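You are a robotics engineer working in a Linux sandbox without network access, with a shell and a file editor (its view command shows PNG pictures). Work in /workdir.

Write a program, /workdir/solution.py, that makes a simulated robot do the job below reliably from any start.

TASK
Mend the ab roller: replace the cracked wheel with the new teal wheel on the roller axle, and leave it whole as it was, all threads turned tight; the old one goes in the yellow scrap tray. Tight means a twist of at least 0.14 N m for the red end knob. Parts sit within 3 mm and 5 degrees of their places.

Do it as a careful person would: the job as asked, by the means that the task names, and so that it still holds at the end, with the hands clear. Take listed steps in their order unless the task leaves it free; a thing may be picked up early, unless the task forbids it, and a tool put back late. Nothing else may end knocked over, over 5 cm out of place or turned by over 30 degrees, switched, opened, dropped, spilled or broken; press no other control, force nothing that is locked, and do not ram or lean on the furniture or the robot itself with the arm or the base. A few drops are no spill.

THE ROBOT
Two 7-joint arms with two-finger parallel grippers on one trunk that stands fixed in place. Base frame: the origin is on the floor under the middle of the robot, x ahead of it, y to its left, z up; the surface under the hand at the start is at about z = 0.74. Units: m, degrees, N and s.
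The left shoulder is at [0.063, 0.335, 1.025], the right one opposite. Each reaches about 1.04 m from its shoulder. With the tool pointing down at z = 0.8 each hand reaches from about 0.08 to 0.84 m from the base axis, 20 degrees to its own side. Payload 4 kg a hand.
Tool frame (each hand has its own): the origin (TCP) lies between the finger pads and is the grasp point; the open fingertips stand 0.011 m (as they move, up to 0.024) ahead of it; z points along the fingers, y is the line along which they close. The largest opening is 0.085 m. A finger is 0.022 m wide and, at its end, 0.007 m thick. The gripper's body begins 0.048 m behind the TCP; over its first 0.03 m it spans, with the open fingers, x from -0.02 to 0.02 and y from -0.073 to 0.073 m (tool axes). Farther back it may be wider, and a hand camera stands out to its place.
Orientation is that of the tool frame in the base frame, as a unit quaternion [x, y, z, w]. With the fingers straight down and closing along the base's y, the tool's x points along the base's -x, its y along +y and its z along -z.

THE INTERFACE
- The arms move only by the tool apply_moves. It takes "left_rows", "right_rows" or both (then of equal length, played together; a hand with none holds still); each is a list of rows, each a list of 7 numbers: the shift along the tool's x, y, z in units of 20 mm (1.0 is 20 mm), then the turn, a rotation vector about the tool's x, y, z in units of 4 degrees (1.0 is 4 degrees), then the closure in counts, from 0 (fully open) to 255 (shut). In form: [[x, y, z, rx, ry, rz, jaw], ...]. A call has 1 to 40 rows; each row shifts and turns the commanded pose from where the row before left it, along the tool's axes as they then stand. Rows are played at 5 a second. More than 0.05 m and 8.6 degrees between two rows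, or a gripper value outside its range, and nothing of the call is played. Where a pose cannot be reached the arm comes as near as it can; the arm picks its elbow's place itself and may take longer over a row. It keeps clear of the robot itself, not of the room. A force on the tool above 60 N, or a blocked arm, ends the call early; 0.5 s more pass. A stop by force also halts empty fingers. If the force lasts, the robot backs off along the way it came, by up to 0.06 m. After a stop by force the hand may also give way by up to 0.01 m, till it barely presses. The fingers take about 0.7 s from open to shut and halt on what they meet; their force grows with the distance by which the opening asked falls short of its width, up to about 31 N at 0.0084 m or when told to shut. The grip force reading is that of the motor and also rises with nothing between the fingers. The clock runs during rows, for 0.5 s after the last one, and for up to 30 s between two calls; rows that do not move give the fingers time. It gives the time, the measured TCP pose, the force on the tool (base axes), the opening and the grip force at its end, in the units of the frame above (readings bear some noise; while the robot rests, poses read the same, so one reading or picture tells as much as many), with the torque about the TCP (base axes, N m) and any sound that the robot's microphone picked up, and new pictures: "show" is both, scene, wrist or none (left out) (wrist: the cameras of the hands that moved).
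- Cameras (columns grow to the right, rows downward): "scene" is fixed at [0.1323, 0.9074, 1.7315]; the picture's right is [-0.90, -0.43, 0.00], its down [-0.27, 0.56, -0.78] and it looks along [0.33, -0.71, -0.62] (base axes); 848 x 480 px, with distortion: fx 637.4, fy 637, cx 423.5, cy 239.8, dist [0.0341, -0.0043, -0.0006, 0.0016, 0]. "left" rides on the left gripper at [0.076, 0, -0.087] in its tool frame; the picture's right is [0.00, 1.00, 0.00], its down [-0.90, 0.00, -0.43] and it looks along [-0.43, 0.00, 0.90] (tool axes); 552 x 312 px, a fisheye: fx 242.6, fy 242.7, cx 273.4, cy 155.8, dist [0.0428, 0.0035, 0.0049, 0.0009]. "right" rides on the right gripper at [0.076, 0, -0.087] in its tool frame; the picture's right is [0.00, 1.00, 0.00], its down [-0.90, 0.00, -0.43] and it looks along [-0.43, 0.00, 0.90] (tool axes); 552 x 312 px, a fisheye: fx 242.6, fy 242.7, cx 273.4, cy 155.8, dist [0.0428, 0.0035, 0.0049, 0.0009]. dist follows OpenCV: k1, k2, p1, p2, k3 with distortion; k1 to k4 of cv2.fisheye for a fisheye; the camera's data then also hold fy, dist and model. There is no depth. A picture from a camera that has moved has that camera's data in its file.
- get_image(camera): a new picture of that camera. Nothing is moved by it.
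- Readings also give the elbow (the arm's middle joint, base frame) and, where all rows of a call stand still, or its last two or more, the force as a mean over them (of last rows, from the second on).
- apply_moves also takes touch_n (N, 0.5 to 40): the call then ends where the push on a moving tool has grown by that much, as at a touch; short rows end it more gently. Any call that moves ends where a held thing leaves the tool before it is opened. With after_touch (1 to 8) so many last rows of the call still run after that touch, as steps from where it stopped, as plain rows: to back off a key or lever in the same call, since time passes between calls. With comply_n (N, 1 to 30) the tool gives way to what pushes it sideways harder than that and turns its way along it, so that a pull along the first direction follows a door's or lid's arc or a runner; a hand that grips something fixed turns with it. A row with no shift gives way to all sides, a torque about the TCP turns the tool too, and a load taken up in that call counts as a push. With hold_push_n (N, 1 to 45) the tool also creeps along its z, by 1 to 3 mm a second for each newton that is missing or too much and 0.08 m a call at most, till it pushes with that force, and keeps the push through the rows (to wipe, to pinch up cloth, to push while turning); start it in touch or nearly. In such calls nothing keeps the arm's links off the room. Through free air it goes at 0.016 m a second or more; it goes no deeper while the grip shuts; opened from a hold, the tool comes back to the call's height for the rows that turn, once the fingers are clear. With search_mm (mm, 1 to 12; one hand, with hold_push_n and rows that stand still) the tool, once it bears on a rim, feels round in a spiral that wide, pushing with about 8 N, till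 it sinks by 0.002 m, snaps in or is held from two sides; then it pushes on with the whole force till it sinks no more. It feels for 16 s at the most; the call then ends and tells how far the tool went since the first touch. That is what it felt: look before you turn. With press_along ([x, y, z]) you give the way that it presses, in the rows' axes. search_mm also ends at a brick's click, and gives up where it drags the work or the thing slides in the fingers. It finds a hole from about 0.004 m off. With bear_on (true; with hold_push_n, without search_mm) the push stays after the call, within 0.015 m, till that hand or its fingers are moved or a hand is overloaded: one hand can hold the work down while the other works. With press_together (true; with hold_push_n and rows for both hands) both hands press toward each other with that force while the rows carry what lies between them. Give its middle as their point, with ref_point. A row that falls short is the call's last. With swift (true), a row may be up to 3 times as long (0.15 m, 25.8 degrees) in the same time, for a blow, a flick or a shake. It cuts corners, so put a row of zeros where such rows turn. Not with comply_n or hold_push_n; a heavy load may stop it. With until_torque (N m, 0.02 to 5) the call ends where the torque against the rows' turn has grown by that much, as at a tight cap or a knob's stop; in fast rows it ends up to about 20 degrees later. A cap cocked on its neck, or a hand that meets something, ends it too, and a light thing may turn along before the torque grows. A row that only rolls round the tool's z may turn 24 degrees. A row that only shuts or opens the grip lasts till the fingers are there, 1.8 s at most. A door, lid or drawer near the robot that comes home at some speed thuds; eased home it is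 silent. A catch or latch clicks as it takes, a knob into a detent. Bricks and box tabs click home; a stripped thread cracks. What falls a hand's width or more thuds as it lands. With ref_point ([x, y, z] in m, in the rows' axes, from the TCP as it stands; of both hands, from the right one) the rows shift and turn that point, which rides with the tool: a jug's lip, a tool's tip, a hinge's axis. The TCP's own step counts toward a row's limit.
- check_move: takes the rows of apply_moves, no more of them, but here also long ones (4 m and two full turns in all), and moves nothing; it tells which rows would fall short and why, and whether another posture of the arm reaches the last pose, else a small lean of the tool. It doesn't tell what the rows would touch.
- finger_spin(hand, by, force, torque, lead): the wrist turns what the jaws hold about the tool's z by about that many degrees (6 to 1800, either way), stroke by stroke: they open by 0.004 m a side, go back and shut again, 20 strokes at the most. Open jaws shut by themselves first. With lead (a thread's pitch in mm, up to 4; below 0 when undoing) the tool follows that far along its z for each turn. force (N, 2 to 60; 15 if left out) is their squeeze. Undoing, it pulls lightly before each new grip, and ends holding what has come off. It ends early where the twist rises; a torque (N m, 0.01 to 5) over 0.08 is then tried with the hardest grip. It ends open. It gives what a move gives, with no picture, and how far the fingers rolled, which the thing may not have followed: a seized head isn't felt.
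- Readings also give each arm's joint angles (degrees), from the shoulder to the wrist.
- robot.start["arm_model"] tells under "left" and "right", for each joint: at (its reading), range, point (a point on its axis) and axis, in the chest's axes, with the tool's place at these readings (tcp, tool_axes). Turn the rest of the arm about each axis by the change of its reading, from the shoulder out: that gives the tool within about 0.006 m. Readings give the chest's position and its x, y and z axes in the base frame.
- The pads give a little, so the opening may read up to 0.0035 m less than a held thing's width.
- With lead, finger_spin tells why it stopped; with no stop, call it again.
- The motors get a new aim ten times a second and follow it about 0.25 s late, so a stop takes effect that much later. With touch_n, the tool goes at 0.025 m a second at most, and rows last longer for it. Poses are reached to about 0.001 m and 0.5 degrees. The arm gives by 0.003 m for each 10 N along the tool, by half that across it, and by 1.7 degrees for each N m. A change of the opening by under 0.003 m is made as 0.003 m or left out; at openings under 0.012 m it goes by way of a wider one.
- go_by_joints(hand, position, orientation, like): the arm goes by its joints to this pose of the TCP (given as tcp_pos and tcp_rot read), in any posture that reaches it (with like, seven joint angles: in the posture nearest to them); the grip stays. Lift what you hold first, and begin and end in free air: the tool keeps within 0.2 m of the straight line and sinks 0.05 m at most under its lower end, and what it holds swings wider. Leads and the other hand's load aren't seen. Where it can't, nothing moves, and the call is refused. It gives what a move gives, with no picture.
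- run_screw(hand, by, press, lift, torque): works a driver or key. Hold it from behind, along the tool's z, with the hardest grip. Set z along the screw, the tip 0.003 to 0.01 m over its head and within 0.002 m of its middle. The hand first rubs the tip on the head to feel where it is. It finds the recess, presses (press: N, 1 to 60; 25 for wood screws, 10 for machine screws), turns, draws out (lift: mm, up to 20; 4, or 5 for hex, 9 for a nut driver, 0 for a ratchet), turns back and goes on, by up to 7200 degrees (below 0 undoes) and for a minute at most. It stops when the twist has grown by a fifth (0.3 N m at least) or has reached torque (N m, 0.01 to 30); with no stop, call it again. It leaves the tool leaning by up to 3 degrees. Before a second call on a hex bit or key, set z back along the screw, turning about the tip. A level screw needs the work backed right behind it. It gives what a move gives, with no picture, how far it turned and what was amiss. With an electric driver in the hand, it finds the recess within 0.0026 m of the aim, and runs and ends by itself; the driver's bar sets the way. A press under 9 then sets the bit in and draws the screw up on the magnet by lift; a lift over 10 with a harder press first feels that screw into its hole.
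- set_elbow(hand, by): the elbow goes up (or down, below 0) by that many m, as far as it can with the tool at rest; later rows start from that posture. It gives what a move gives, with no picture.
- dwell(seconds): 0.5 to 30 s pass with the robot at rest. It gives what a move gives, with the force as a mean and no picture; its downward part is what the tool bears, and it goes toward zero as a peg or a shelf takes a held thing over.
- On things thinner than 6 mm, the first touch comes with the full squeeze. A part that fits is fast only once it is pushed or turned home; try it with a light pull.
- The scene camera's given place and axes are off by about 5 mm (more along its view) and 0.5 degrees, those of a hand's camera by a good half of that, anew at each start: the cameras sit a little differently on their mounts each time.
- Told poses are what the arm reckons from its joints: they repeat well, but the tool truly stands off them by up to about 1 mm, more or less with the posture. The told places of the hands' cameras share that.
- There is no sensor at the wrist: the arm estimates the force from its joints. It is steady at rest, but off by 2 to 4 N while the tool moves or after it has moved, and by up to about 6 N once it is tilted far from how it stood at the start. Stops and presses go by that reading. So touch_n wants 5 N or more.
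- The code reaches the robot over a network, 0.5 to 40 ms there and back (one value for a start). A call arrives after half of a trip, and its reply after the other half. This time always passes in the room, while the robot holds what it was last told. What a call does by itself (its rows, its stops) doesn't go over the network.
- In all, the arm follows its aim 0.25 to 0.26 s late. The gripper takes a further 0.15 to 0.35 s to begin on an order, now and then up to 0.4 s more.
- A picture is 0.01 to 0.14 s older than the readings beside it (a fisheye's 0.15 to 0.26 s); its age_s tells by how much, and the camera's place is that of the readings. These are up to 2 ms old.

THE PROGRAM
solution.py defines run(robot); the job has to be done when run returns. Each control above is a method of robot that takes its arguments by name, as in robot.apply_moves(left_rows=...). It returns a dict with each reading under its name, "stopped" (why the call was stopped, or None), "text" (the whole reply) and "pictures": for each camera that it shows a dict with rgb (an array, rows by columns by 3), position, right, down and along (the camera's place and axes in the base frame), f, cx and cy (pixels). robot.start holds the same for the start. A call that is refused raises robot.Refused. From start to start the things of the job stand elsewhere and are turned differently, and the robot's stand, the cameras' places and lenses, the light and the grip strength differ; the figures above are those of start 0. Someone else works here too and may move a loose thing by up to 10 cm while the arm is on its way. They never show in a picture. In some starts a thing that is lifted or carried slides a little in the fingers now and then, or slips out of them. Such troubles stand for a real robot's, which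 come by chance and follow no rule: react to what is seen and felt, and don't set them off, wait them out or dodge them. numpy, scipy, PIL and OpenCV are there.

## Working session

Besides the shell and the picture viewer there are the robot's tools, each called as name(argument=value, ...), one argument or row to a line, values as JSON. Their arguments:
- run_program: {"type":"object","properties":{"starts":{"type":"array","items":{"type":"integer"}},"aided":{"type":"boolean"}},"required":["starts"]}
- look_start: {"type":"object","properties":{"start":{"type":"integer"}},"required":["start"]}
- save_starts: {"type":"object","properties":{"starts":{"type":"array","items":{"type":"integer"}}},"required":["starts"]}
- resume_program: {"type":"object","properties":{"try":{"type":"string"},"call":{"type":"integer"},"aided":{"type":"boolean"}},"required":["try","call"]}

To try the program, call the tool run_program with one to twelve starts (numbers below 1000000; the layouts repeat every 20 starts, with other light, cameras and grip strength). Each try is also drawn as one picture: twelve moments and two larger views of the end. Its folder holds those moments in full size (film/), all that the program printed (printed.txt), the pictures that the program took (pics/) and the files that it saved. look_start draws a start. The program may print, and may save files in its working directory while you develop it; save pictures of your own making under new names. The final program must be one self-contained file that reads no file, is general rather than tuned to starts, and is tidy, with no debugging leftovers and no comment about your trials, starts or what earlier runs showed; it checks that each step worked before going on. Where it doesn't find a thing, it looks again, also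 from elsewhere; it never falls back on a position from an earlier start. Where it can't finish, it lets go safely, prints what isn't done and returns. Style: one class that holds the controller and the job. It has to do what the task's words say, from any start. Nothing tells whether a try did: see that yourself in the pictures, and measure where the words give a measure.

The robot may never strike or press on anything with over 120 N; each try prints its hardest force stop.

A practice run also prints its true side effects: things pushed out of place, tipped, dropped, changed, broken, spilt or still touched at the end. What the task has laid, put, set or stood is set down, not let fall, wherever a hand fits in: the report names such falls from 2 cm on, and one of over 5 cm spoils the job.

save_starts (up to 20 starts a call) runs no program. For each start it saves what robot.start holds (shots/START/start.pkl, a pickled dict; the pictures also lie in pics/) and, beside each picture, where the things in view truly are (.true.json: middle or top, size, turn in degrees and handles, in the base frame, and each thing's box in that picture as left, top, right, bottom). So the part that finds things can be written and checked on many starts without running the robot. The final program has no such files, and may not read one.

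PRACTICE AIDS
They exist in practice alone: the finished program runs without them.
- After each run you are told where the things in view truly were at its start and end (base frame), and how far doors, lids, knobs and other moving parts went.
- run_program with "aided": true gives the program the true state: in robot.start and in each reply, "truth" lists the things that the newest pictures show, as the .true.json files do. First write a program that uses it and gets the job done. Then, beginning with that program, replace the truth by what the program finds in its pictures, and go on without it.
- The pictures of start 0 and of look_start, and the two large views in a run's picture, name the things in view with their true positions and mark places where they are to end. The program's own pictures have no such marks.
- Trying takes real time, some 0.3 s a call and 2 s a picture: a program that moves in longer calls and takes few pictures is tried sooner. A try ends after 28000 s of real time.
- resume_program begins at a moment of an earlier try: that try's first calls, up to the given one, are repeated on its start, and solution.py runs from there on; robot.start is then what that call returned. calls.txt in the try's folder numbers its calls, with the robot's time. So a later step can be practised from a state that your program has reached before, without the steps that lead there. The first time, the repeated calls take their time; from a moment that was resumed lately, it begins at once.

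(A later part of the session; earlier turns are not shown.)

View /tmp/m_scene0.png

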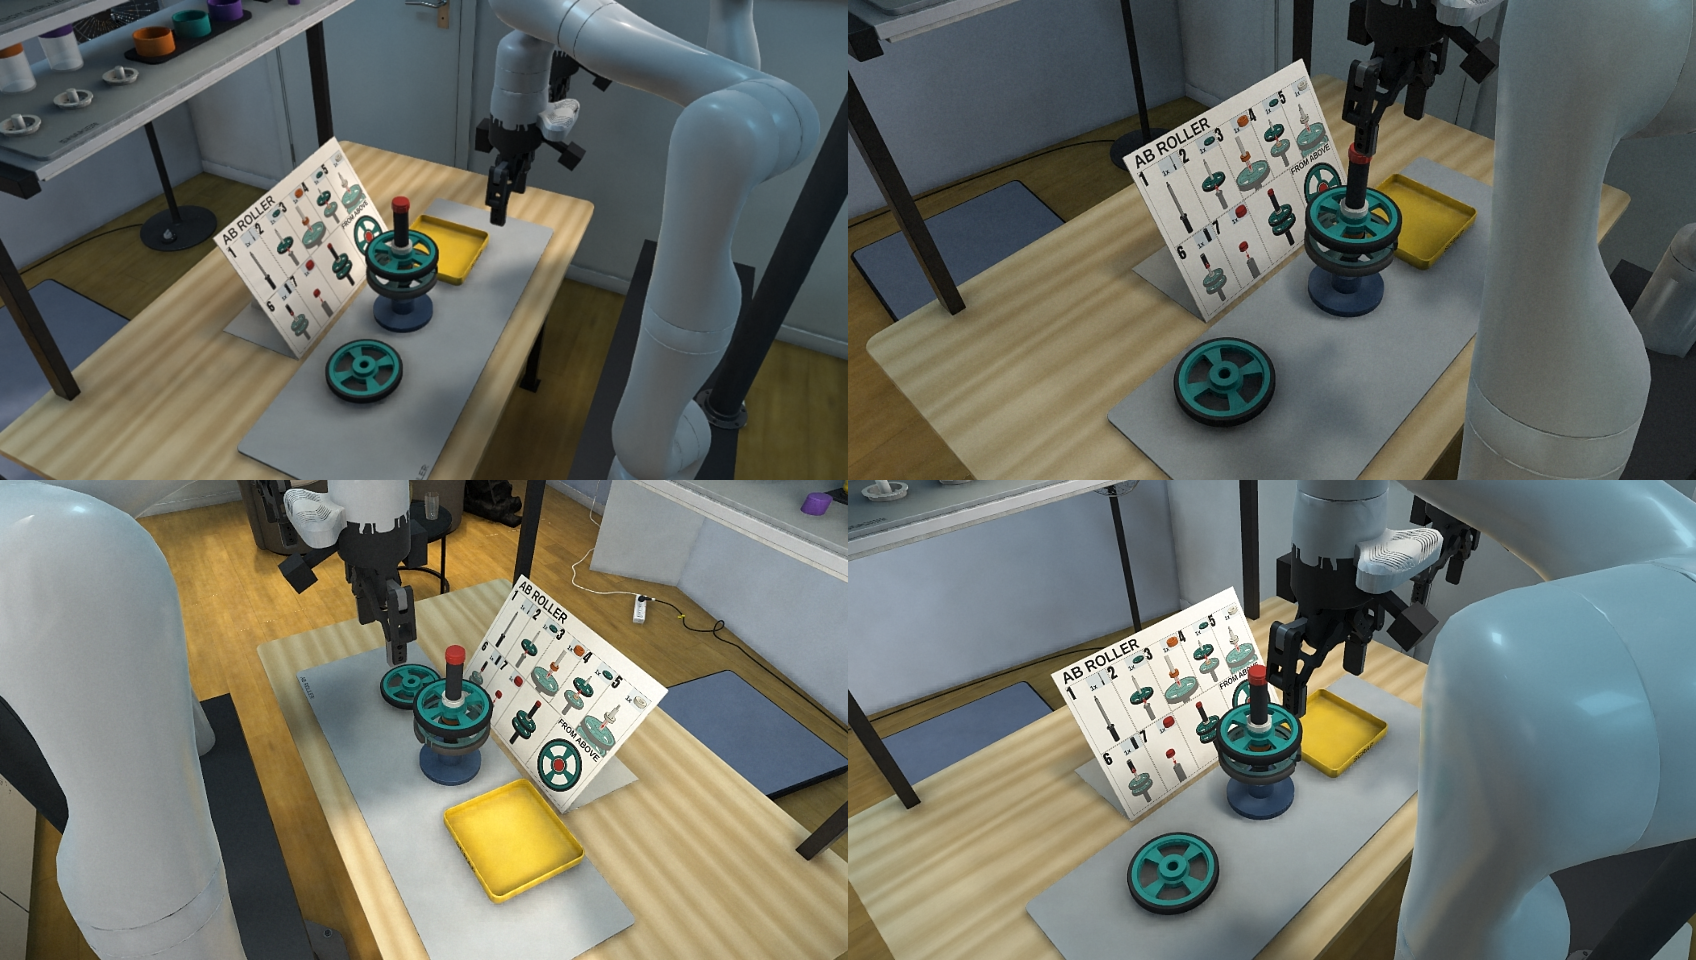

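```bash
mkdir -p /workdir/dev && cd /workdir && cat > dev/base.py <<'EOF'
import numpy as np, cv2, pickle
from scipy.spatial.transform import Rotation as Rot

def tool(head, tilt=0.0):
    """head: azimuth (deg) the fingers lean toward (camera on the opposite side)."""
    h, a = np.radians(head), np.radians(tilt)
    f = np.array([np.cos(h), np.sin(h), 0.0]); up = np.array([0, 0, 1.0])
    z = f*np.sin(a) - up*np.cos(a); x = -f*np.cos(a) - up*np.sin(a)
    return np.column_stack([x, np.cross(z, x), z])

class B:
    def __init__(s, robot):
        s.r = robot; s.last = dict(robot.start); s.jaw = {'left': 0, 'right': 0}; s.n = 0
    def pose(s, h):
        return np.array(s.last[h+'_tcp_pos']), Rot.from_quat(s.last[h+'_tcp_rot']).as_matrix()
    def up(s, rep):
        s.last.update(rep); return rep
    def rows(s, h, p, R, step=0.04, ang=7.0, start=None):
        p0, R0 = start or s.pose(h)
        w = Rot.from_matrix(R0.T@R).as_rotvec()
        n = max(1, int(np.ceil(max(np.linalg.norm(p-p0)/step, np.degrees(np.linalg.norm(w))/ang))))
        out = []
        for i in range(n):
            Ri = R0@Rot.from_rotvec(w*i/n).as_matrix()
            out.append([*(Ri.T@(p-p0)/n/0.02), *(np.degrees(w)/n/4), s.jaw[h]])
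        return [[float(v) for v in r] for r in out]
    def go(s, h, p, R=None, step=0.04, ang=7.0, **kw):
        p = np.array(p, float); R = s.pose(h)[1] if R is None else R
        rows = s.rows(h, p, R, step, ang)
        for i in range(0, len(rows), 40):
            rep = s.up(s.r.apply_moves(**{h+'_rows': rows[i:i+40]}, **kw))
            if rep['stopped']: break
        q, Q = s.pose(h)
        print(f"go {h} {np.round(p,4)} err {np.round((q-p)*1000,1)} ang {np.degrees(Rot.from_matrix(Q.T@R).magnitude()):.2f} F {s.last[h+'_ft_force']} T {s.last[h+'_wrist_torque']} w {s.last[h+'_width']} stop {rep['stopped']} J {s.last[h+'_joint angles']}")
        return rep
    def grip(s, h, c, n=1):
        s.jaw[h] = int(c)
        rep = s.up(s.r.apply_moves(**{h+'_rows': [[0,0,0,0,0,0,int(c)]]*n}))
        print('grip', h, c, 'w', rep[h+'_width'], 'gf', rep[h+'_gripper_force'], 'F', rep[h+'_ft_force'], 'T', rep[h+'_wrist_torque'], rep['stopped'])
        return rep
    def pic(s, cam, name=None):
        rep = s.r.get_image(camera=cam)
        p = rep['pictures'][cam]
        if name:
            pickle.dump({'pic': p, 'last': {k: v for k, v in s.last.items() if k != 'pictures'}, 'truth': rep.get('truth')}, open(name+'.pkl', 'wb'))
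        return rep
EOF
cat > dev/e1.py <<'EOF'
def run(robot):
    b = B(robot)
    print(robot.start.get('truth'))
    A = np.array([0.59, 0.03, 0]); W = np.array([0.578, 0.221, 0])
    b.go('right', [0.36, -0.25, 1.15], tool(0))
    b.go('left', [0.578, 0.221, 1.0], tool(0))
    rep = b.pic('left', 'a0'); print(rep.keys()); print(rep['text'])
    b.go('left', [0.578, 0.221, 0.84], tool(0)); b.pic('left', 'a1'); b.pic('scene', 's1')
    b.go('left', [0.60, 0.221, 0.84], tool(0, -20)); b.pic('left', 'a2')
    b.go('left', [0.52, 0.221, 0.84], tool(0, 30)); b.pic('left', 'a3'); b.pic('scene', 's3')
    b.go('left', [0.45, 0.25, 1.0], tool(0, 30))
    b.go('right', [0.47, -0.05, 1.0], tool(20, 35)); b.pic('right', 'a4'); b.pic('left','a4l'); b.pic('scene', 's4')
    b.go('right', [0.47, -0.0, 0.89], tool(20, 55)); b.pic('right', 'a5'); b.pic('scene', 's5')
    b.go('right', [0.45, -0.05, 1.12], tool(0, 10))
    b.go('right', [0.59, 0.03, 1.09], tool(0, 0)); b.pic('right', 'a6'); b.pic('scene', 's6')
    b.go('right', [0.62, -0.12, 1.0], tool(0, 20)); b.pic('right', 'a7')
    b.go('right', [0.5, -0.12, 1.1], tool(0, 0))
    rep = b.grip('right', 128); print(rep['text']); b.pic('right', 'a8')
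    for c in (160, 200, 255, 100, 60, 0): b.grip('right', c)
    print(robot.check_move(right_rows=[[0,0,1,0,0,0,0]]))
EOF
cat dev/base.py dev/e1.py > solution.py
```

```text
(no output)
```

run_program(
  starts=[0],
  aided=true,
)

```text
start 0: the program ran to its end; ended at 36 s after 35 calls; force stops 0; side effects: none; picture: runs/002_start0/film.png
truly, at the start (base frame, m): teal wheel middle [0.578, 0.221, 0.765], turned 140.0 degrees; orange spacer middle [0.59, 0.03, 0.885], turned -90.0 degrees; teal wheel middle [0.59, 0.03, 0.909], turned -90.0 degrees; white collar middle [0.59, 0.03, 0.932], turned -90.0 degrees; black grip middle [0.59, 0.03, 0.98], turned -90.0 degrees; red end knob middle [0.59, 0.03, 1.033], turned -90.0 degrees; cracked wheel middle [0.59, 0.03, 0.861], turned -90.0 degrees; scrap top [0.6, -0.185, 0.752], turned -90.0 degrees; roller axle middle [0.59, 0.03, 0.894], turned -90.0 degrees
truly, at the end (base frame, m): teal wheel middle [0.578, 0.221, 0.765], turned 140.0 degrees; orange spacer middle [0.59, 0.03, 0.885], turned -90.0 degrees; teal wheel middle [0.59, 0.03, 0.909], turned -90.0 degrees; white collar middle [0.59, 0.03, 0.932], turned -90.0 degrees; black grip middle [0.59, 0.03, 0.98], turned -90.0 degrees; red end knob middle [0.59, 0.03, 1.033], turned -90.0 degrees; cracked wheel middle [0.59, 0.03, 0.861], turned -90.0 degrees; scrap top [0.6, -0.185, 0.752], turned -90.0 degrees; roller axle middle [0.59, 0.03, 0.894], turned -90.0 degrees; ab roller board middle [0.54, 0.03, 0.744], turned -90.0 degrees; repair stand middle [0.59, 0.03, 0.773], turned -90.0 degrees; yellow scrap tray middle [0.6, -0.185, 0.762], turned -90.0 degrees; leaflet middle [0.815, 0.03, 0.873], turned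 -90.0 degrees
 about the tool's z of: [360.0, -10.0]
chest position: [-0.0001, 0.0002, 1.0246]
chest axes: [[1.0, 0.0, 0.0], [0.0, 1.0, 0.0], [0.0, 0.0, 1.0]]
grip right 160 w 0.0316 gf 0.1 F [-0.5, -1.1, 1.8] T [0.12, -0.04, 0.02] None
grip right 200 w 0.0183 gf 0.1 F [-0.4, -1.2, 1.9] T [0.13, -0.04, 0.02] None
grip right 255 w 0.0 gf 25.2 F [-0.4, -1.1, 1.9] T [0.12, -0.02, 0.06] None
grip right 100 w 0.0515 gf 0.0 F [-0.4, -1.1, 1.8] T [0.1, -0.04, -0.01] None
grip right 60 w 0.0657 gf 0.2 F [-0.5, -1.1, 1.9] T [0.12, -0.02, 0.04] None
grip right 0 w 0.0853 gf 0.1 F [-0.5, -1.2, 1.9] T [0.12, -0.04, 0.02] None
{'stopped': None, 'text': 'every row is in reach', 'every row is in reach': '', 'truth': [{'name': 'teal wheel', 'centre': [0.578, 0.221, 0.765], 'size': [0.15, 0.15, 0.034], 'yaw': 140.0, 'tilt': 0, 'foot_top_z': [0.748, 0.782]}, {'name': 'orange spacer', 'centre': [0.59, 0.03, 0.885], 'size': [0.038, 0.036, 0.014], 'yaw': -90.0, 'tilt': 0, 'foot_top_z': [0.878, 0.892]}, {'name': 'teal wheel', 'centre': [0.59, 0.03, 0.909], 'size': [0.15, 0.15, 0.034], 'yaw': -90.0, 'tilt': 0, 'foot_top_z': [0.892, 0.926]}, {'name': 'white collar', 'centre': [0.59, 0.03, 0.932], 'size': [0.042, 0.04, 0.012], 'yaw': -90.0, 'tilt': 0, 'foot_top_z': [0.926, 0.938]}, {'name': 'black grip', 'centre': [0.59, 0.03, 0.98], 'size': [0.03, 0.029, 0.085], 'yaw': -90.0, 'tilt': 0, 'foot_top_z': [0.938, 1.023]}, {'name': 'red end knob', 'centre': [0.59, 0.03, 1.033], 'size': [0.034, 0.033, 0.018], 'yaw': -90.0, 'tilt': 0, 'foot_top_z': [1.024, 1.042]}, {'name': 'cracked wheel', 'centre': [0.59, 0.03, 0.861], 'size': [0.15, 0.15, 0.034], 'yaw': -90.0, 'tilt': 0, 'foot_top_z': [0.844, 0.878]}, {'name': 'scrap', 'top': [0.6, -0.185, 0.752], 'size': [0.184, 0.184], 'yaw': -90.0}, {'name': 'roller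 axle', 'centre': [0.59, 0.03, 0.894], 'size': [0.042, 0.042, 0.282], 'yaw': -90.0, 'tilt': 0, 'foot_top_z': [0.753, 1.034]}, {'name': 'ab roller board', 'centre': [0.54, 0.03, 0.744], 'size': [0.86, 0.33, 0.008], 'yaw': -90.0, 'tilt': 0, 'foot_top_z': [0.74, 0.748]}, {'name': 'repair stand', 'centre': [0.59, 0.03, 0.773], 'size': [0.13, 0.13, 0.05], 'yaw': -90.0, 'tilt': 0, 'foot_top_z': [0.748, 0.798]}, {'name': 'yellow scrap tray', 'centre': [0.6, -0.185, 0.762], 'size': [0.19, 0.19, 0.028], 'yaw': -90.0, 'tilt': 0, 'foot_top_z': [0.748, 0.776]}, {'name': 'leaflet', 'centre': [0.815, 0.03, 0.873], 'size': [0.42, 0.193, 0.265], 'yaw': -90.0, 'tilt': 0, 'foot_top_z': [0.74, 1.005]}], 'pictures': {}}
```

```bash
cd /workdir/runs/002_start0; ls . pics film; cut -c1-260 printed.txt | sed -n 2,80p; cat calls.txt | head -8 | cut -c1-200
cat > /workdir/dev/mont.py <<'EOF'
import sys, pickle, numpy as np
from PIL import Image
def load(f):
    if f.endswith('.pkl'): return Image.fromarray(pickle.load(open(f,'rb'))['pic']['rgb'])
    return Image.open(f).convert('RGB')
# usage: mont.py out cols scale file[:l,t,r,b] ...
out, cols, sc = sys.argv[1], int(sys.argv[2]), float(sys.argv[3])
ims=[]
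for a in sys.argv[4:]:
    f,*c=a.split(':'); im=load(f)
    if c: im=im.crop([int(v) for v in c[0].split(',')])
    s=float(c[1]) if len(c)>1 else sc
    ims.append(im.resize((int(im.width*s),int(im.height*s)),Image.BICUBIC))
w=max(i.width for i in ims); h=max(i.height for i in ims)
M=Image.new('RGB',(w*cols,h*((len(ims)+cols-1)//cols)))
for k,i in enumerate(ims): M.paste(i,((k%cols)*w,(k//cols)*h))
M.save(out)
EOF
python3 /workdir/dev/mont.py /tmp/m.png 2 1.5 a1.pkl a2.pkl a3.pkl a4.pkl a5.pkl a6.pkl
```

```text
.:
a0.pkl
a1.pkl
a2.pkl
a3.pkl
a4.pkl
a4l.pkl
a5.pkl
a6.pkl
a7.pkl
a8.pkl
calls.txt
film
film.png
pics
printed.txt
s1.pkl
s3.pkl
s4.pkl
s5.pkl
s6.pkl
solution.py

film:
00_0s.png
01_6s.png
02_6s.png
03_9s.png
04_13s.png
05_16s.png
06_16s.png
07_22s.png
08_22s.png
09_28s.png
10_33s.png
11_36s.png

pics:
000_left.json
000_left.png
000_right.json
000_right.png
000_scene.json
000_scene.png
003_left.json
003_left.png
006_left.json
006_left.png
007_scene.json
007_scene.png
009_left.json
009_left.png
011_left.json
011_left.png
012_scene.json
012_scene.png
015_right.json
015_right.png
016_left.json
016_left.png
017_scene.json
017_scene.png
019_right.json
019_right.png
020_scene.json
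020_scene.png
024_right.json
024_right.png
025_scene.json
025_scene.png
027_right.json
027_right.png
031_right.json
031_right.png
go right [ 0.36 -0.25  1.15] err [ 1.2  0.3 -0.7] ang 0.00 F [-1.0, -2.1, 2.2] T [0.13, -0.11, -0.1] w 0.0853 stop None J [21.7, -0.5, 6.9, 88.1, 0.0, 92.5, 165.3]
go left [0.578 0.221 1.   ] err [0.4 0.8 0.1] ang 0.28 F [0.8, 0.1, 1.2] T [-0.09, 0.1, -0.09] w 0.0853 stop None J [15.3, 32.1, 6.6, 71.1, -3.7, 77.2, 171.2]
dict_keys(['stopped', 'text', 'taken', 'truth', 'pictures'])
taken
go left [0.578 0.221 0.84 ] err [ 0.1  0.8 -0.5] ang 0.16 F [-1.9, 1.1, 1.9] T [-0.31, -0.45, 0.2] w 0.0853 stop None J [7.9, 42.0, -6.4, 85.4, 5.4, 53.0, 164.2]
go left [0.6   0.221 0.84 ] err [1.2 0.2 1.4] ang 0.75 F [-1.8, 1.9, 3.2] T [-0.34, -0.66, -0.1] w 0.0853 stop None J [6.5, 58.8, -7.6, 52.2, 2.5, 88.2, 167.6]
go left [0.52  0.221 0.84 ] err [-1.2 -0.7 -0.8] ang 0.41 F [0.2, 0.5, 0.9] T [0.05, -0.03, -0.16] w 0.0853 stop None J [37.7, 29.2, 24.1, 128.8, 26.7, -4.8, 133.9]
go left [0.45 0.25 1.  ] err [-0.1 -0.7  0.7] ang 0.20 F [0.0, 1.0, 1.6] T [-0.03, -0.08, -0.08] w 0.0853 stop None J [30.1, -2.0, 11.0, 126.2, 20.9, 28.5, 145.3]
go right [ 0.47 -0.05  1.  ] err [-0.4  0.2  0. ] ang 0.48 F [-3.0, -4.4, 2.8] T [0.3, -0.14, 0.11] w 0.0853 stop None J [46.1, 10.1, 4.7, 115.8, 29.0, 24.2, 135.1]
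go right [ 0.47 -0.    0.89] err [0.  1.2 1.1] ang 0.56 F [-5.2, -4.6, 2.5] T [0.26, -0.15, 0.18] w 0.0853 stop None J [93.7, 45.5, 56.4, 135.9, 4.1, -32.6, 131.9]
go right [ 0.45 -0.05  1.12] err [ 0.8 -0.8 -0.9] ang 0.33 F [-2.9, -1.4, 2.0] T [0.06, -0.29, -0.01] w 0.0853 stop None J [65.0, 18.7, 38.1, 74.5, -6.8, 81.9, 151.2]
go right [0.59 0.03 1.09] err [-7.  -4.1  1.5] ang 0.98 F [-2.3, -3.3, 0.6] T [0.44, -0.25, 0.04] w 0.0853 stop None J [36.6, 55.7, 28.7, 8.0, -25.7, 116.7, 148.1]
go right [ 0.62 -0.12  1.  ] err [0.3 1.2 0.1] ang 0.59 F [0.9, -2.2, 1.4] T [0.34, 0.28, 0.22] w 0.0853 stop None J [42.8, 30.8, 30.0, 80.2, -10.6, 54.1, 165.7]
go right [ 0.5  -0.12  1.1 ] err [-0.5 -0.5 -1.4] ang 0.49 F [-0.3, -1.3, 2.3] T [0.06, 0.16, -0.05] w 0.0853 stop None J [42.2, 24.9, 28.6, 67.0, -11.5, 90.5, 164.3]
grip right 128 w 0.0425 gf 0.1 F [-0.4, -1.1, 1.8] T [0.12, -0.02, 0.04] None
t: 27.8
left_tcp_pos: [0.4496, 0.2499, 1.0005]
left_tcp_rot: [0.002, 0.966, 0.001, 0.26]
left_ft_force: [0.7, -0.5, 2.5]
left_mean force: [0.63, -0.52, 2.52]
left_wrist_torque: [0.11, 0.19, 0.01]
left_width: 0.0853
left_gripper_force: 0.2
left_joint angles: [30.0, -1.9, 11.0, 126.2, 20.8, 28.6, 145.4]
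left_elbow: [0.0521, 0.341, 1.4449]
right_tcp_pos: [0.4987, -0.1211, 1.0988]
right_tcp_rot: [-0.003, 1.0, 0.0, 0.003]
right_ft_force: [-0.4, -1.1, 1.8]
right_mean force: [-0.41, -1.12, 1.89]
right_wrist_torque: [0.12, -0.02, 0.04]
right_width: 0.0425
right_gripper_force: 0.1
right_joint angles: [42.2, 24.8, 28.5, 67.2, -11.5, 90.5, 164.3]
right_elbow: [0.1969, -0.2139, 1.4061]
right joints allow a turn about the tool's z of: [360.0, -10.0]
chest position: [-0.0001, 0.0002, 1.0246]
chest axes: [[1.0, 0.0, 0.0], [0.0, 1.0, 0.0], [0.0, 0.0, 1.0]]
grip right 160 w 0.0316 gf 0.1 F [-0.5, -1.1, 1.8] T [0.12, -0.04, 0.02] None
grip right 200 w 0.0183 gf 0.1 F [-0.4, -1.2, 1.9] T [0.13, -0.04, 0.02] None
grip right 255 w 0.0 gf 25.2 F [-0.4, -1.1, 1.9] T [0.12, -0.02, 0.06] None
grip right 100 w 0.0515 gf 0.0 F [-0.4, -1.1, 1.8] T [0.1, -0.04, -0.01] None
grip right 60 w 0.0657 gf 0.2 F [-0.5, -1.1, 1.9] T [0.12, -0.02, 0.04] None
grip right 0 w 0.0853 gf 0.1 F [-0.5, -1.2, 1.9] T [0.12, -0.04, 0.02] None
{'stopped': None, 'text': 'every row is in reach', 'every row is in reach': '', 'truth': [{'name': 'teal wheel', 'centre': [0.578, 0.221, 0.765], 'size': [0.15, 0.15, 0.034], 'yaw': 140.0, 'tilt': 0, 'foot_top_z': [0.748, 0.782]}, {'name': 'orange spacer', 'ce
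1 2.2 s apply_moves
2 4.3 s apply_moves
3 4.3 s get_image
4 5.8 s apply_moves
5 5.8 s get_image
6 5.8 s get_image
7 7.1 s apply_moves
8 7.1 s get_image
```

View /tmp/m.png

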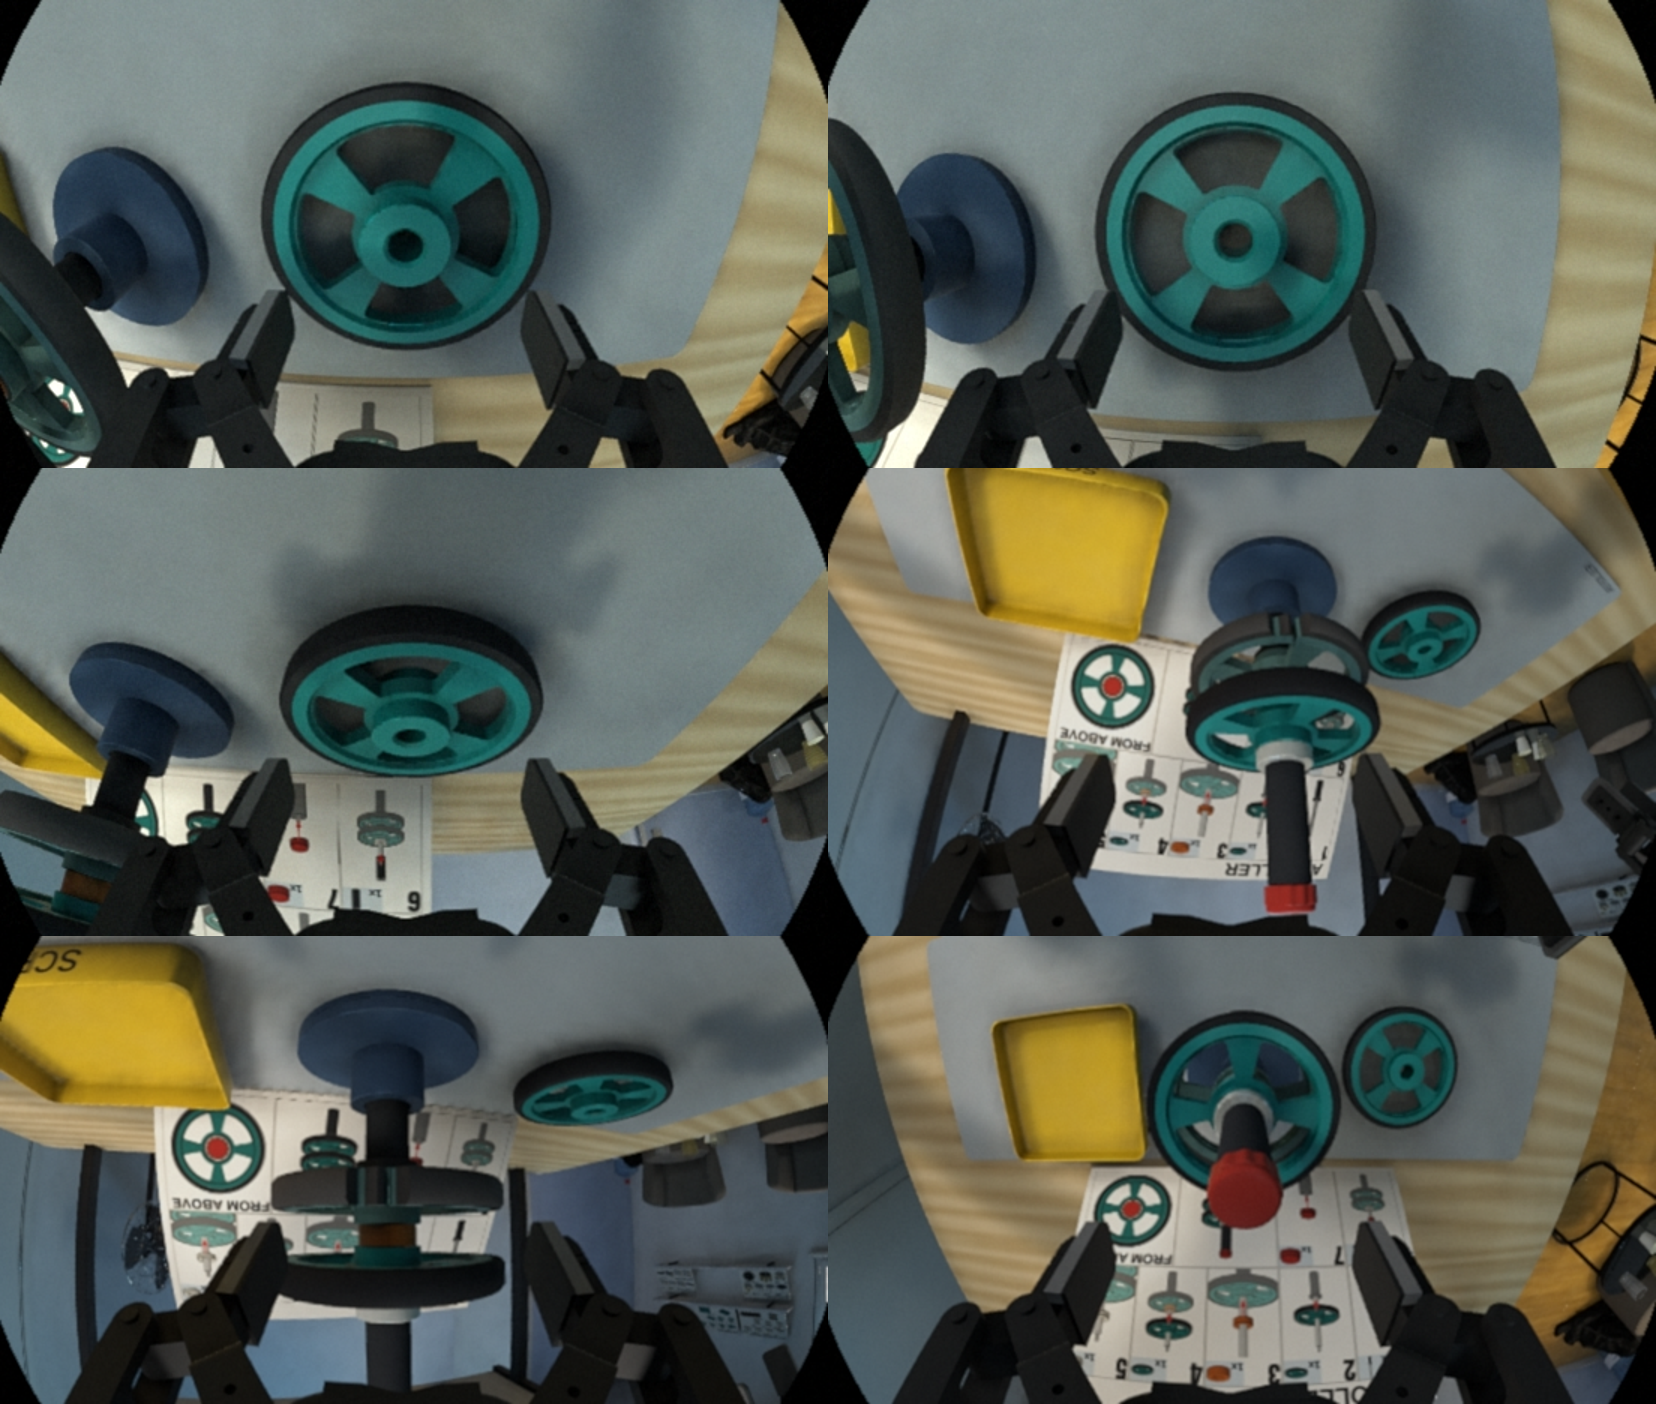

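```bash
cd /workdir/runs/002_start0; python3 /workdir/dev/mont.py /tmp/m.png 2 2.2 s1.pkl:230,100,570,440 s3.pkl:280,120,620,460 s5.pkl:330,60,670,400 s6.pkl:260,0,600,340; python3 -c "
from PIL import Image
im=Image.open('/workdir/shots/3/pics/000_scene.png').crop((190,90,470,350)).resize((1120,1040),Image.LANCZOS); im.save('/tmp/l.png')"
```

```text
(no output)
```

View /tmp/m.png

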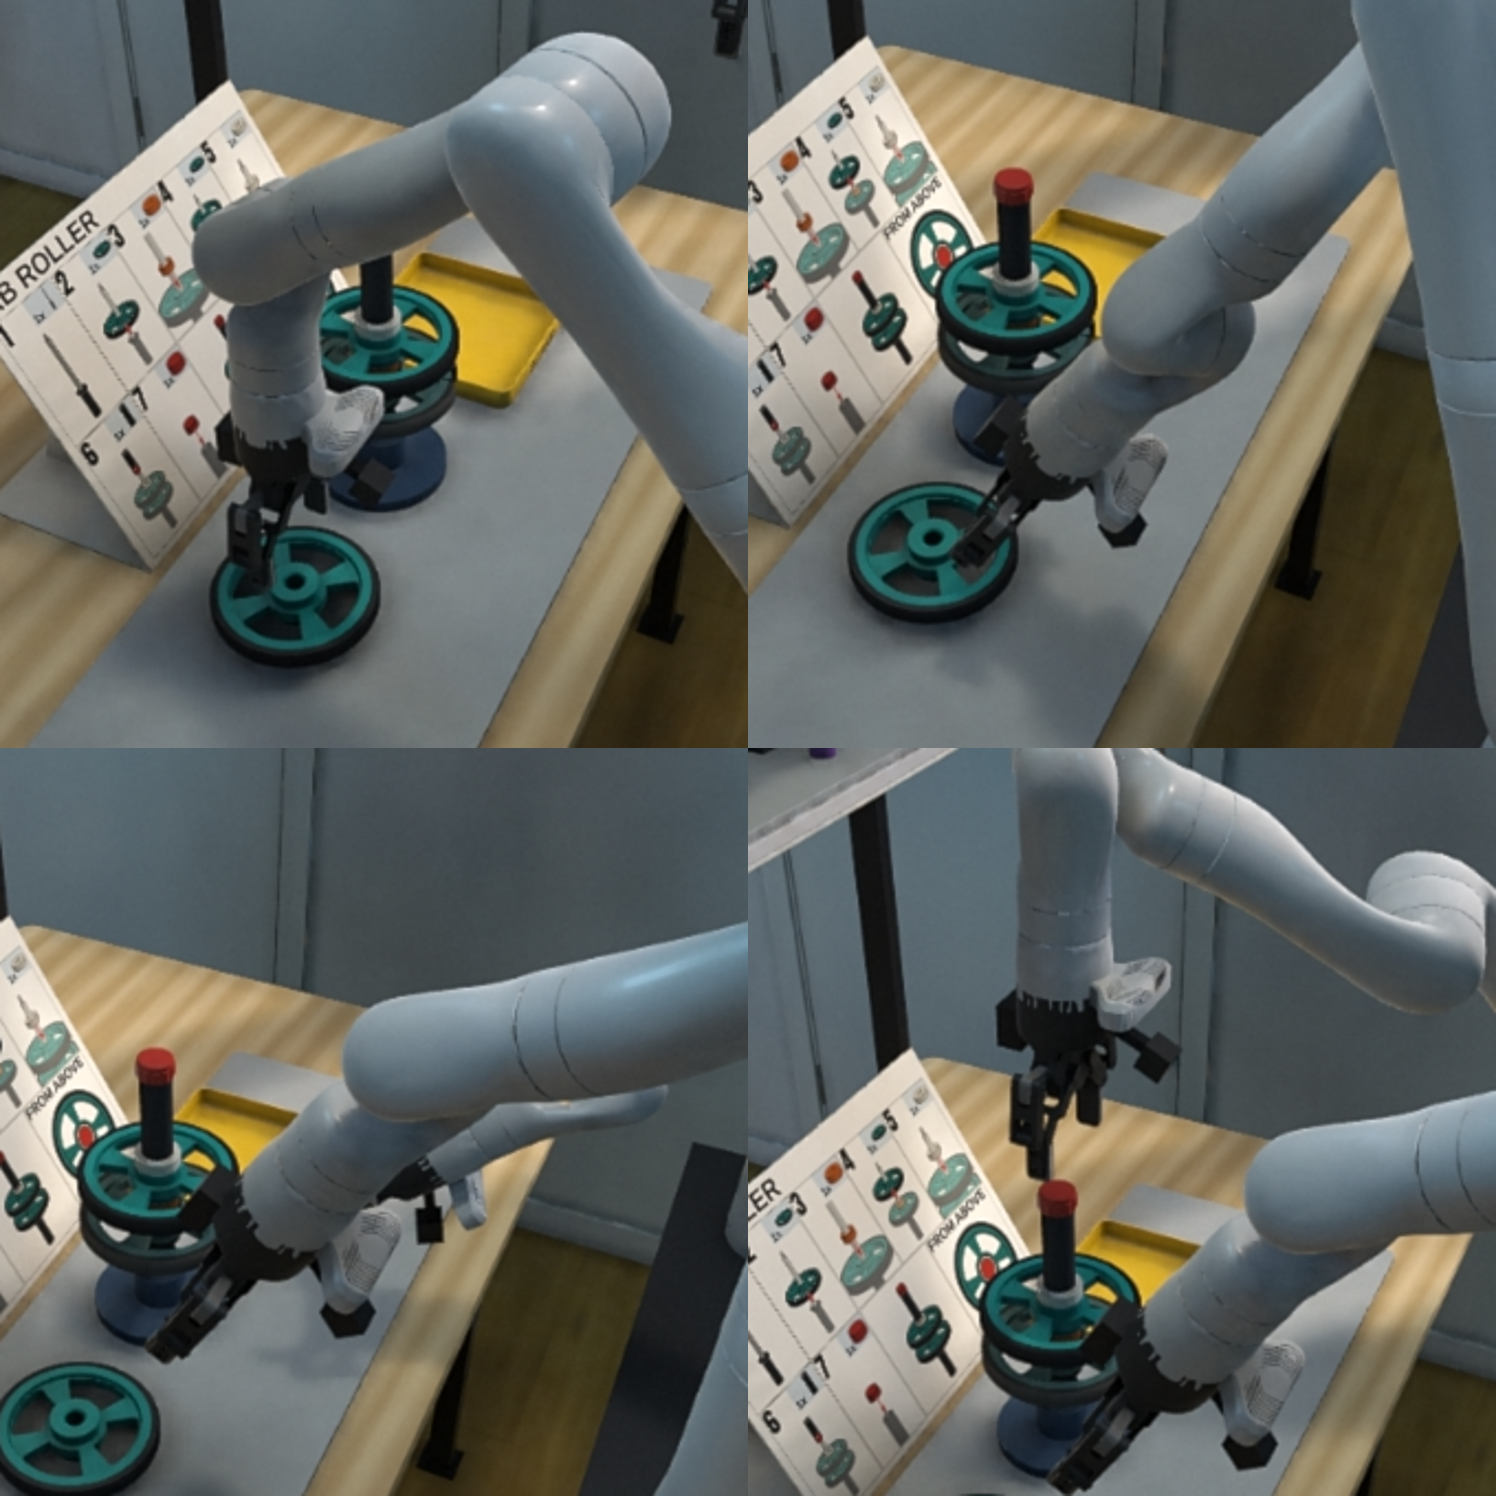

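```bash
cd /workdir; cat > dev/cam.py <<'EOF'
import numpy as np, cv2, pickle
def axes(p): return np.array([p['right'], p['down'], p['along']], float)
def project(p, P):
    c = (np.asarray(P, float) - np.asarray(p['position'])) @ axes(p).T
    k = p['dist']
    if p['model'] == 'fisheye':
        r = np.hypot(c[...,0], c[...,1]) + 1e-12; t = np.arctan2(r, c[...,2])
        s = t*(1+k[0]*t**2+k[1]*t**4+k[2]*t**6+k[3]*t**8)/r
        x, y = c[...,0]*s, c[...,1]*s
    else:
        a, b = c[...,0]/c[...,2], c[...,1]/c[...,2]; r2 = a*a+b*b
        g = 1+k[0]*r2+k[1]*r2**2+k[4]*r2**3
        x = a*g+2*k[2]*a*b+k[3]*(r2+2*a*a); y = b*g+k[2]*(r2+2*b*b)+2*k[3]*a*b
    return np.stack([p['f']*x+p['cx'], p['fy']*y+p['cy']], -1)
def rays(p, uv):
    uv = np.asarray(uv, float); x = (uv[...,0]-p['cx'])/p['f']; y = (uv[...,1]-p['cy'])/p['fy']; k = p['dist']
    if p['model'] == 'fisheye':
        d = np.hypot(x, y)+1e-12; t = d.copy()
        for _ in range(12): t = d/(1+k[0]*t**2+k[1]*t**4+k[2]*t**6+k[3]*t**8)
        c = np.stack([x/d*np.sin(t), y/d*np.sin(t), np.cos(t)], -1)
    else:
        a, b = x.copy(), y.copy()
        for _ in range(8):
            r2 = a*a+b*b; g = 1+k[0]*r2+k[1]*r2**2+k[4]*r2**3
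            a, b = (x-2*k[2]*a*b-k[3]*(r2+2*a*a))/g, (y-k[2]*(r2+2*b*b)-2*k[3]*a*b)/g
        c = np.stack([a, b, np.ones_like(a)], -1); c /= np.linalg.norm(c, axis=-1, keepdims=True)
    return c @ axes(p)
def unwarp(p, o, ex, ey, half, res):
    g = np.arange(-half, half, res); U, V = np.meshgrid(g, g)
    P = np.asarray(o)+U[...,None]*np.asarray(ex)+V[...,None]*np.asarray(ey)
    uv = project(p, P).astype(np.float32)
    return cv2.remap(p['rgb'], uv[...,0], uv[...,1], cv2.INTER_CUBIC)
def ld(f): return pickle.load(open(f,'rb'))['pic']
def grid(im, half, res, step=0.01):
    im = im.copy()
    for v in np.arange(-half, half+1e-9, step):
        k = int(round((v+half)/res))
        if k < im.shape[0]:
            a = 0.6 if abs(v) < 1e-6 else 0.25
            im[k] = (im[k]*(1-a)+a*np.array([255,255,0])).astype(np.uint8); im[:,k] = (im[:,k]*(1-a)+a*np.array([255,255,0])).astype(np.uint8)
    return im
EOF
cd runs/002_start0; python3 -c "
import sys; sys.path.insert(0,'/workdir/dev')
from cam import *
from PIL import Image
g=lambda im:(255*(im/255.)**0.6).astype(np.uint8)
a=grid(g(unwarp(ld('a2.pkl'),[0.578,0.221,0.778],[0,1,0],[1,0,0],0.09,0.000225)),0.09,0.000225)
p=ld('a5.pkl'); o=np.array([0.59,0.03,0.87]); d=o-p['position']; d[2]=0; d/=np.linalg.norm(d); print(p['position'])
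b=grid(g(unwarp(p,o,[d[1],-d[0],0],[0,0,-1],0.09,0.000225)),0.09,0.000225)
Image.fromarray(np.hstack([a,b])).save('/tmp/m.png')
"
```

```text
[ 0.3617 -0.0384  0.8769]
```

View /tmp/m.png

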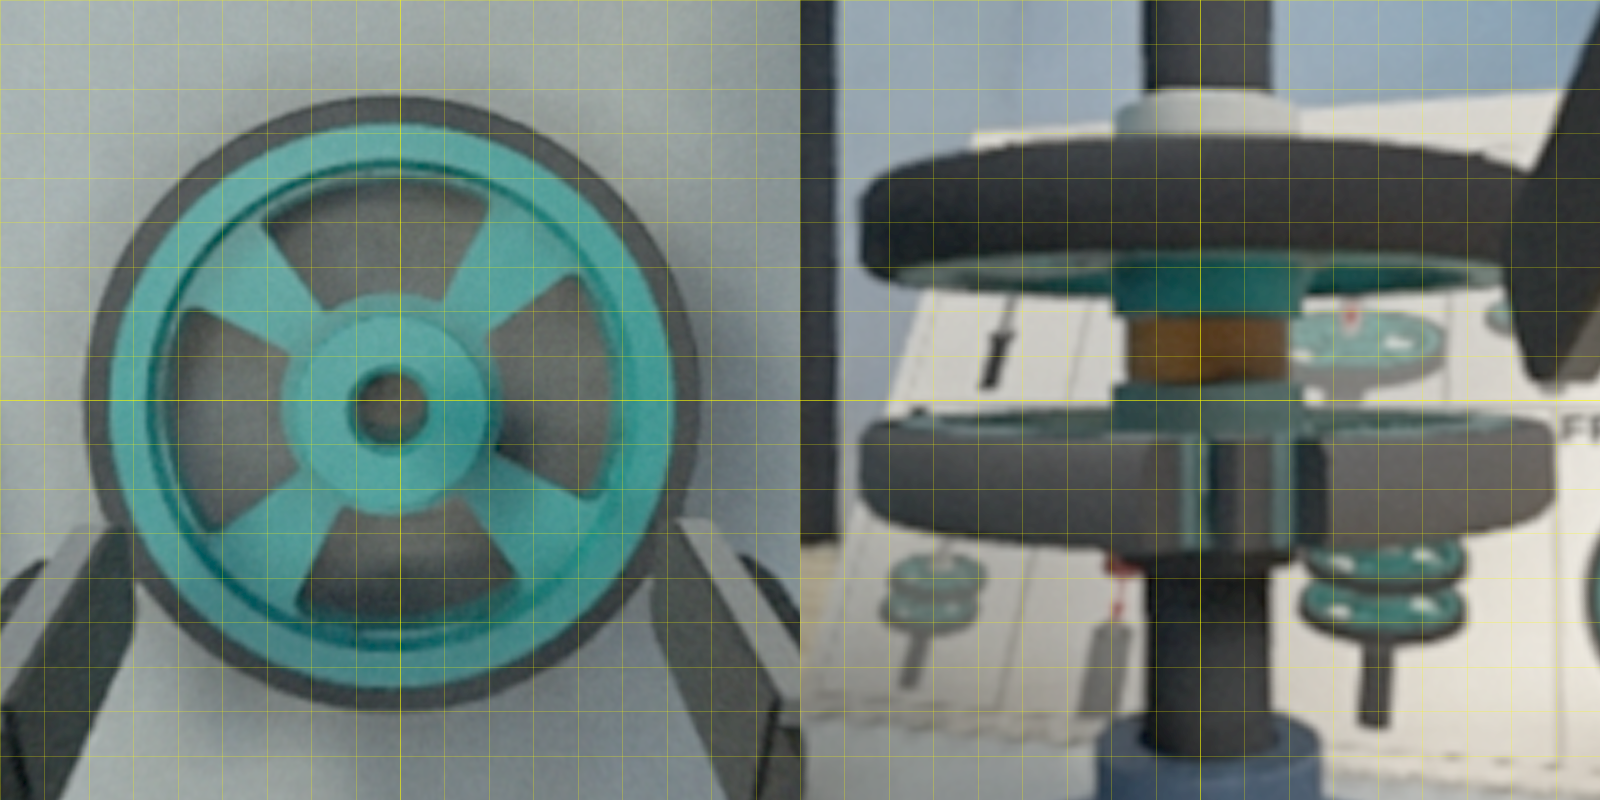

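```bash
cd /workdir; cat > dev/e2.py <<'EOF'
def tr(rep, name):
    for t in rep.get('truth') or []:
        if name in t['name']: print('    TRUE', t['name'], t.get('centre'), 'yaw', t.get('yaw'), 'tilt', t.get('tilt'), t.get('foot_top_z'))
def short(rep):
    return {k: v for k, v in rep.items() if k not in ('truth', 'pictures', 'text') and not k.startswith(('left_', 'chest', 'right_elbow', 'right_joint'))}
def run(robot):
    b = B(robot)
    A = np.array([0.54, -0.02, 0]); Z = np.array([0, 0, 1.0])
    b.go('left', [0.45, 0.2, 1.15], tool(-10, 20))
    b.go('left', A+[0, 0.10, 1.03], tool(-60, 55))
    b.go('right', A+Z*1.08, tool(-20))
    b.grip('right', 100)
    b.go('right', A+Z*1.046, tool(-20), step=0.01)
    b.pic('right', 'k0'); tr(b.pic('left', 'k0l'), 'knob')
    for i in range(8):
        rep = b.up(robot.finger_spin(hand='right', by=-360, force=20, lead=-2.0))
        print(short(rep)); 
        if i == 0: print(rep['text'])
        tr(b.pic('left', f'k{i+1}l'), 'knob')
        if 'off' in rep['text'] or rep['right_gripper_force'] > 3: break
    print(rep['text'])
    b.jaw['right'] = 255
    b.go('right', b.pose('right')[0]+Z*0.03, step=0.01)
    b.pic('right', 'k20'); rep = b.pic('left', 'k20l'); tr(rep, 'knob'); tr(rep, 'axle')
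EOF
cat dev/base.py dev/e2.py > solution.py
```

```text
(no output)
```

run_program(
  starts=[16],
  aided=true,
)

```text
start 16: the program ran to its end; ended at 266 s after 24 calls; force stops 0; side effects: ab knob is still touched; picture: runs/003_start16/film.png
truly, at the start (base frame, m): teal wheel middle [0.488, 0.208, 0.765], turned -3.0 degrees; orange spacer middle [0.54, -0.02, 0.885], turned -90.0 degrees; teal wheel middle [0.54, -0.02, 0.909], turned -90.0 degrees; white collar middle [0.54, -0.02, 0.932], turned -90.0 degrees; black grip middle [0.54, -0.02, 0.98], turned -90.0 degrees; red end knob middle [0.54, -0.02, 1.033], turned -90.0 degrees; cracked wheel middle [0.54, -0.02, 0.861], turned -90.0 degrees; scrap top [0.55, -0.235, 0.752], turned -90.0 degrees; roller axle middle [0.54, -0.02, 0.894], turned -90.0 degrees; yellow scrap tray middle [0.55, -0.235, 0.762], turned -90.0 degrees
truly, at the end (base frame, m): teal wheel middle [0.488, 0.208, 0.765], turned -3.0 degrees; orange spacer middle [0.539, -0.02, 0.885], turned 0.0 degrees; teal wheel middle [0.539, -0.02, 0.909], turned 0.0 degrees; white collar middle [0.539, -0.02, 0.932], turned 0.0 degrees; black grip middle [0.539, -0.02, 0.98], turned 0.0 degrees; red end knob middle [0.54, -0.024, 1.079], turned 138.0 degrees; cracked wheel middle [0.539, -0.02, 0.861], turned 0.0 degrees; scrap top [0.55, -0.235, 0.752], turned -90.0 degrees; roller axle middle [0.54, -0.02, 0.894], turned 1.0 degrees; repair stand middle [0.54, -0.02, 0.773], turned -90.0 degrees; ab roller board middle [0.49, -0.02, 0.744], turned -90.0 degrees; leaflet middle [0.765, -0.02, 0.873], turned -90.0 degrees; yellow scrap tray middle [0.55, -0.235, 0.762], turned -90.0 degrees
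487, 'right_gripper_force': 0.0, 'fingers rolled': -360.0, 'strokes': 3}
    TRUE red end knob [0.54, -0.021, 1.037] yaw -91.0 tilt 0 [1.028, 1.046]
{'stopped': None, 't': 206.4, 'right_tcp_pos': [0.5409, -0.0224, 1.0555], 'right_tcp_rot': [0.177, 0.984, 0.003, -0.007], 'right_ft_force': [-1.8, 0.9, 0.0], 'right_mean force': [-1.8, 0.98, 0.12], 'right_wrist_torque': [0.03, -0.28, -0.15], 'right_width': 0.0487, 'right_gripper_force': 0.0, 'fingers rolled': -360.0, 'strokes': 3}
    TRUE red end knob [0.54, -0.021, 1.039] yaw -91.0 tilt 0 [1.03, 1.048]
{'stopped': None, 't': 244.3, 'right_tcp_pos': [0.5418, -0.0239, 1.0571], 'right_tcp_rot': [0.176, 0.984, -0.001, -0.011], 'right_ft_force': [0.1, 0.3, 0.7], 'right_mean force': [-0.04, 0.26, 0.47], 'right_wrist_torque': [0.02, -0.08, -0.03], 'right_width': 0.0487, 'right_gripper_force': 0.1, 'fingers rolled': -360.0, 'strokes': 3}
    TRUE red end knob [0.54, -0.02, 1.04] yaw -92.0 tilt 0 [1.031, 1.049]
{'stopped': 'it has come off its thread and is still held', 't': 264.6, 'right_tcp_pos': [0.5425, -0.0236, 1.0643], 'right_tcp_rot': [-0.256, 0.967, 0.001, -0.01], 'right_ft_force': [-0.3, -0.2, 0.8], 'right_wrist_torque': [0.18, 0.0, -0.2], 'right_width': 0.0328, 'right_gripper_force': 28.6, 'fingers rolled': -230.0, 'strokes': 2}
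    TRUE red end knob [0.54, -0.025, 1.049] yaw 138.0 tilt 2 [1.039, 1.059]
t: 264.6
left_tcp_pos: [0.54, 0.0788, 1.0304]
left_tcp_rot: [0.445, 0.767, -0.229, 0.402]
left_ft_force: [-1.4, 3.5, -0.3]
left_wrist_torque: [-0.24, -0.08, -0.12]
left_width: 0.0853
left_gripper_force: 0.0
left_joint angles: [132.1, -62.2, 79.7, 117.8, 78.6, 32.3, 158.6]
left_elbow: [0.3161, 0.597, 1.2259]
right_tcp_pos: [0.5425, -0.0236, 1.0643]
right_tcp_rot: [-0.256, 0.967, 0.001, -0.01]
right_ft_force: [-0.3, -0.2, 0.8]
right_wrist_torque: [0.18, 0.0, -0.2]
right_width: 0.0328
right_gripper_force: 28.6
right_joint angles: [17.6, 43.5, -40.3, 46.3, 26.0, 98.0, 163.9]
right_elbow: [0.335, -0.25, 1.3331]
chest position: [0.0001, -0.0, 1.0248]
chest axes: [[1.0, 0.0, 0.0], [0.0, 1.0, 0.0], [0.0, 0.0, 1.0]]
fingers rolled: -230.0
strokes: 2
stopped: it has come off its thread and is still held
go right [ 0.5425 -0.0236  1.0943] err [0.1 0.6 0. ] ang 0.14 F [-1.4, 0.0, -0.1] T [0.15, -0.15, -0.17] w 0.0328 stop None J [19.7, 43.8, -39.8, 39.2, 26.4, 103.8, 165.4]
    TRUE red end knob [0.54, -0.024, 1.079] yaw 138.0 tilt 2 [1.069, 1.089]
    TRUE roller axle [0.54, -0.02, 0.894] yaw 1.0 tilt 0 [0.753, 1.034]
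```

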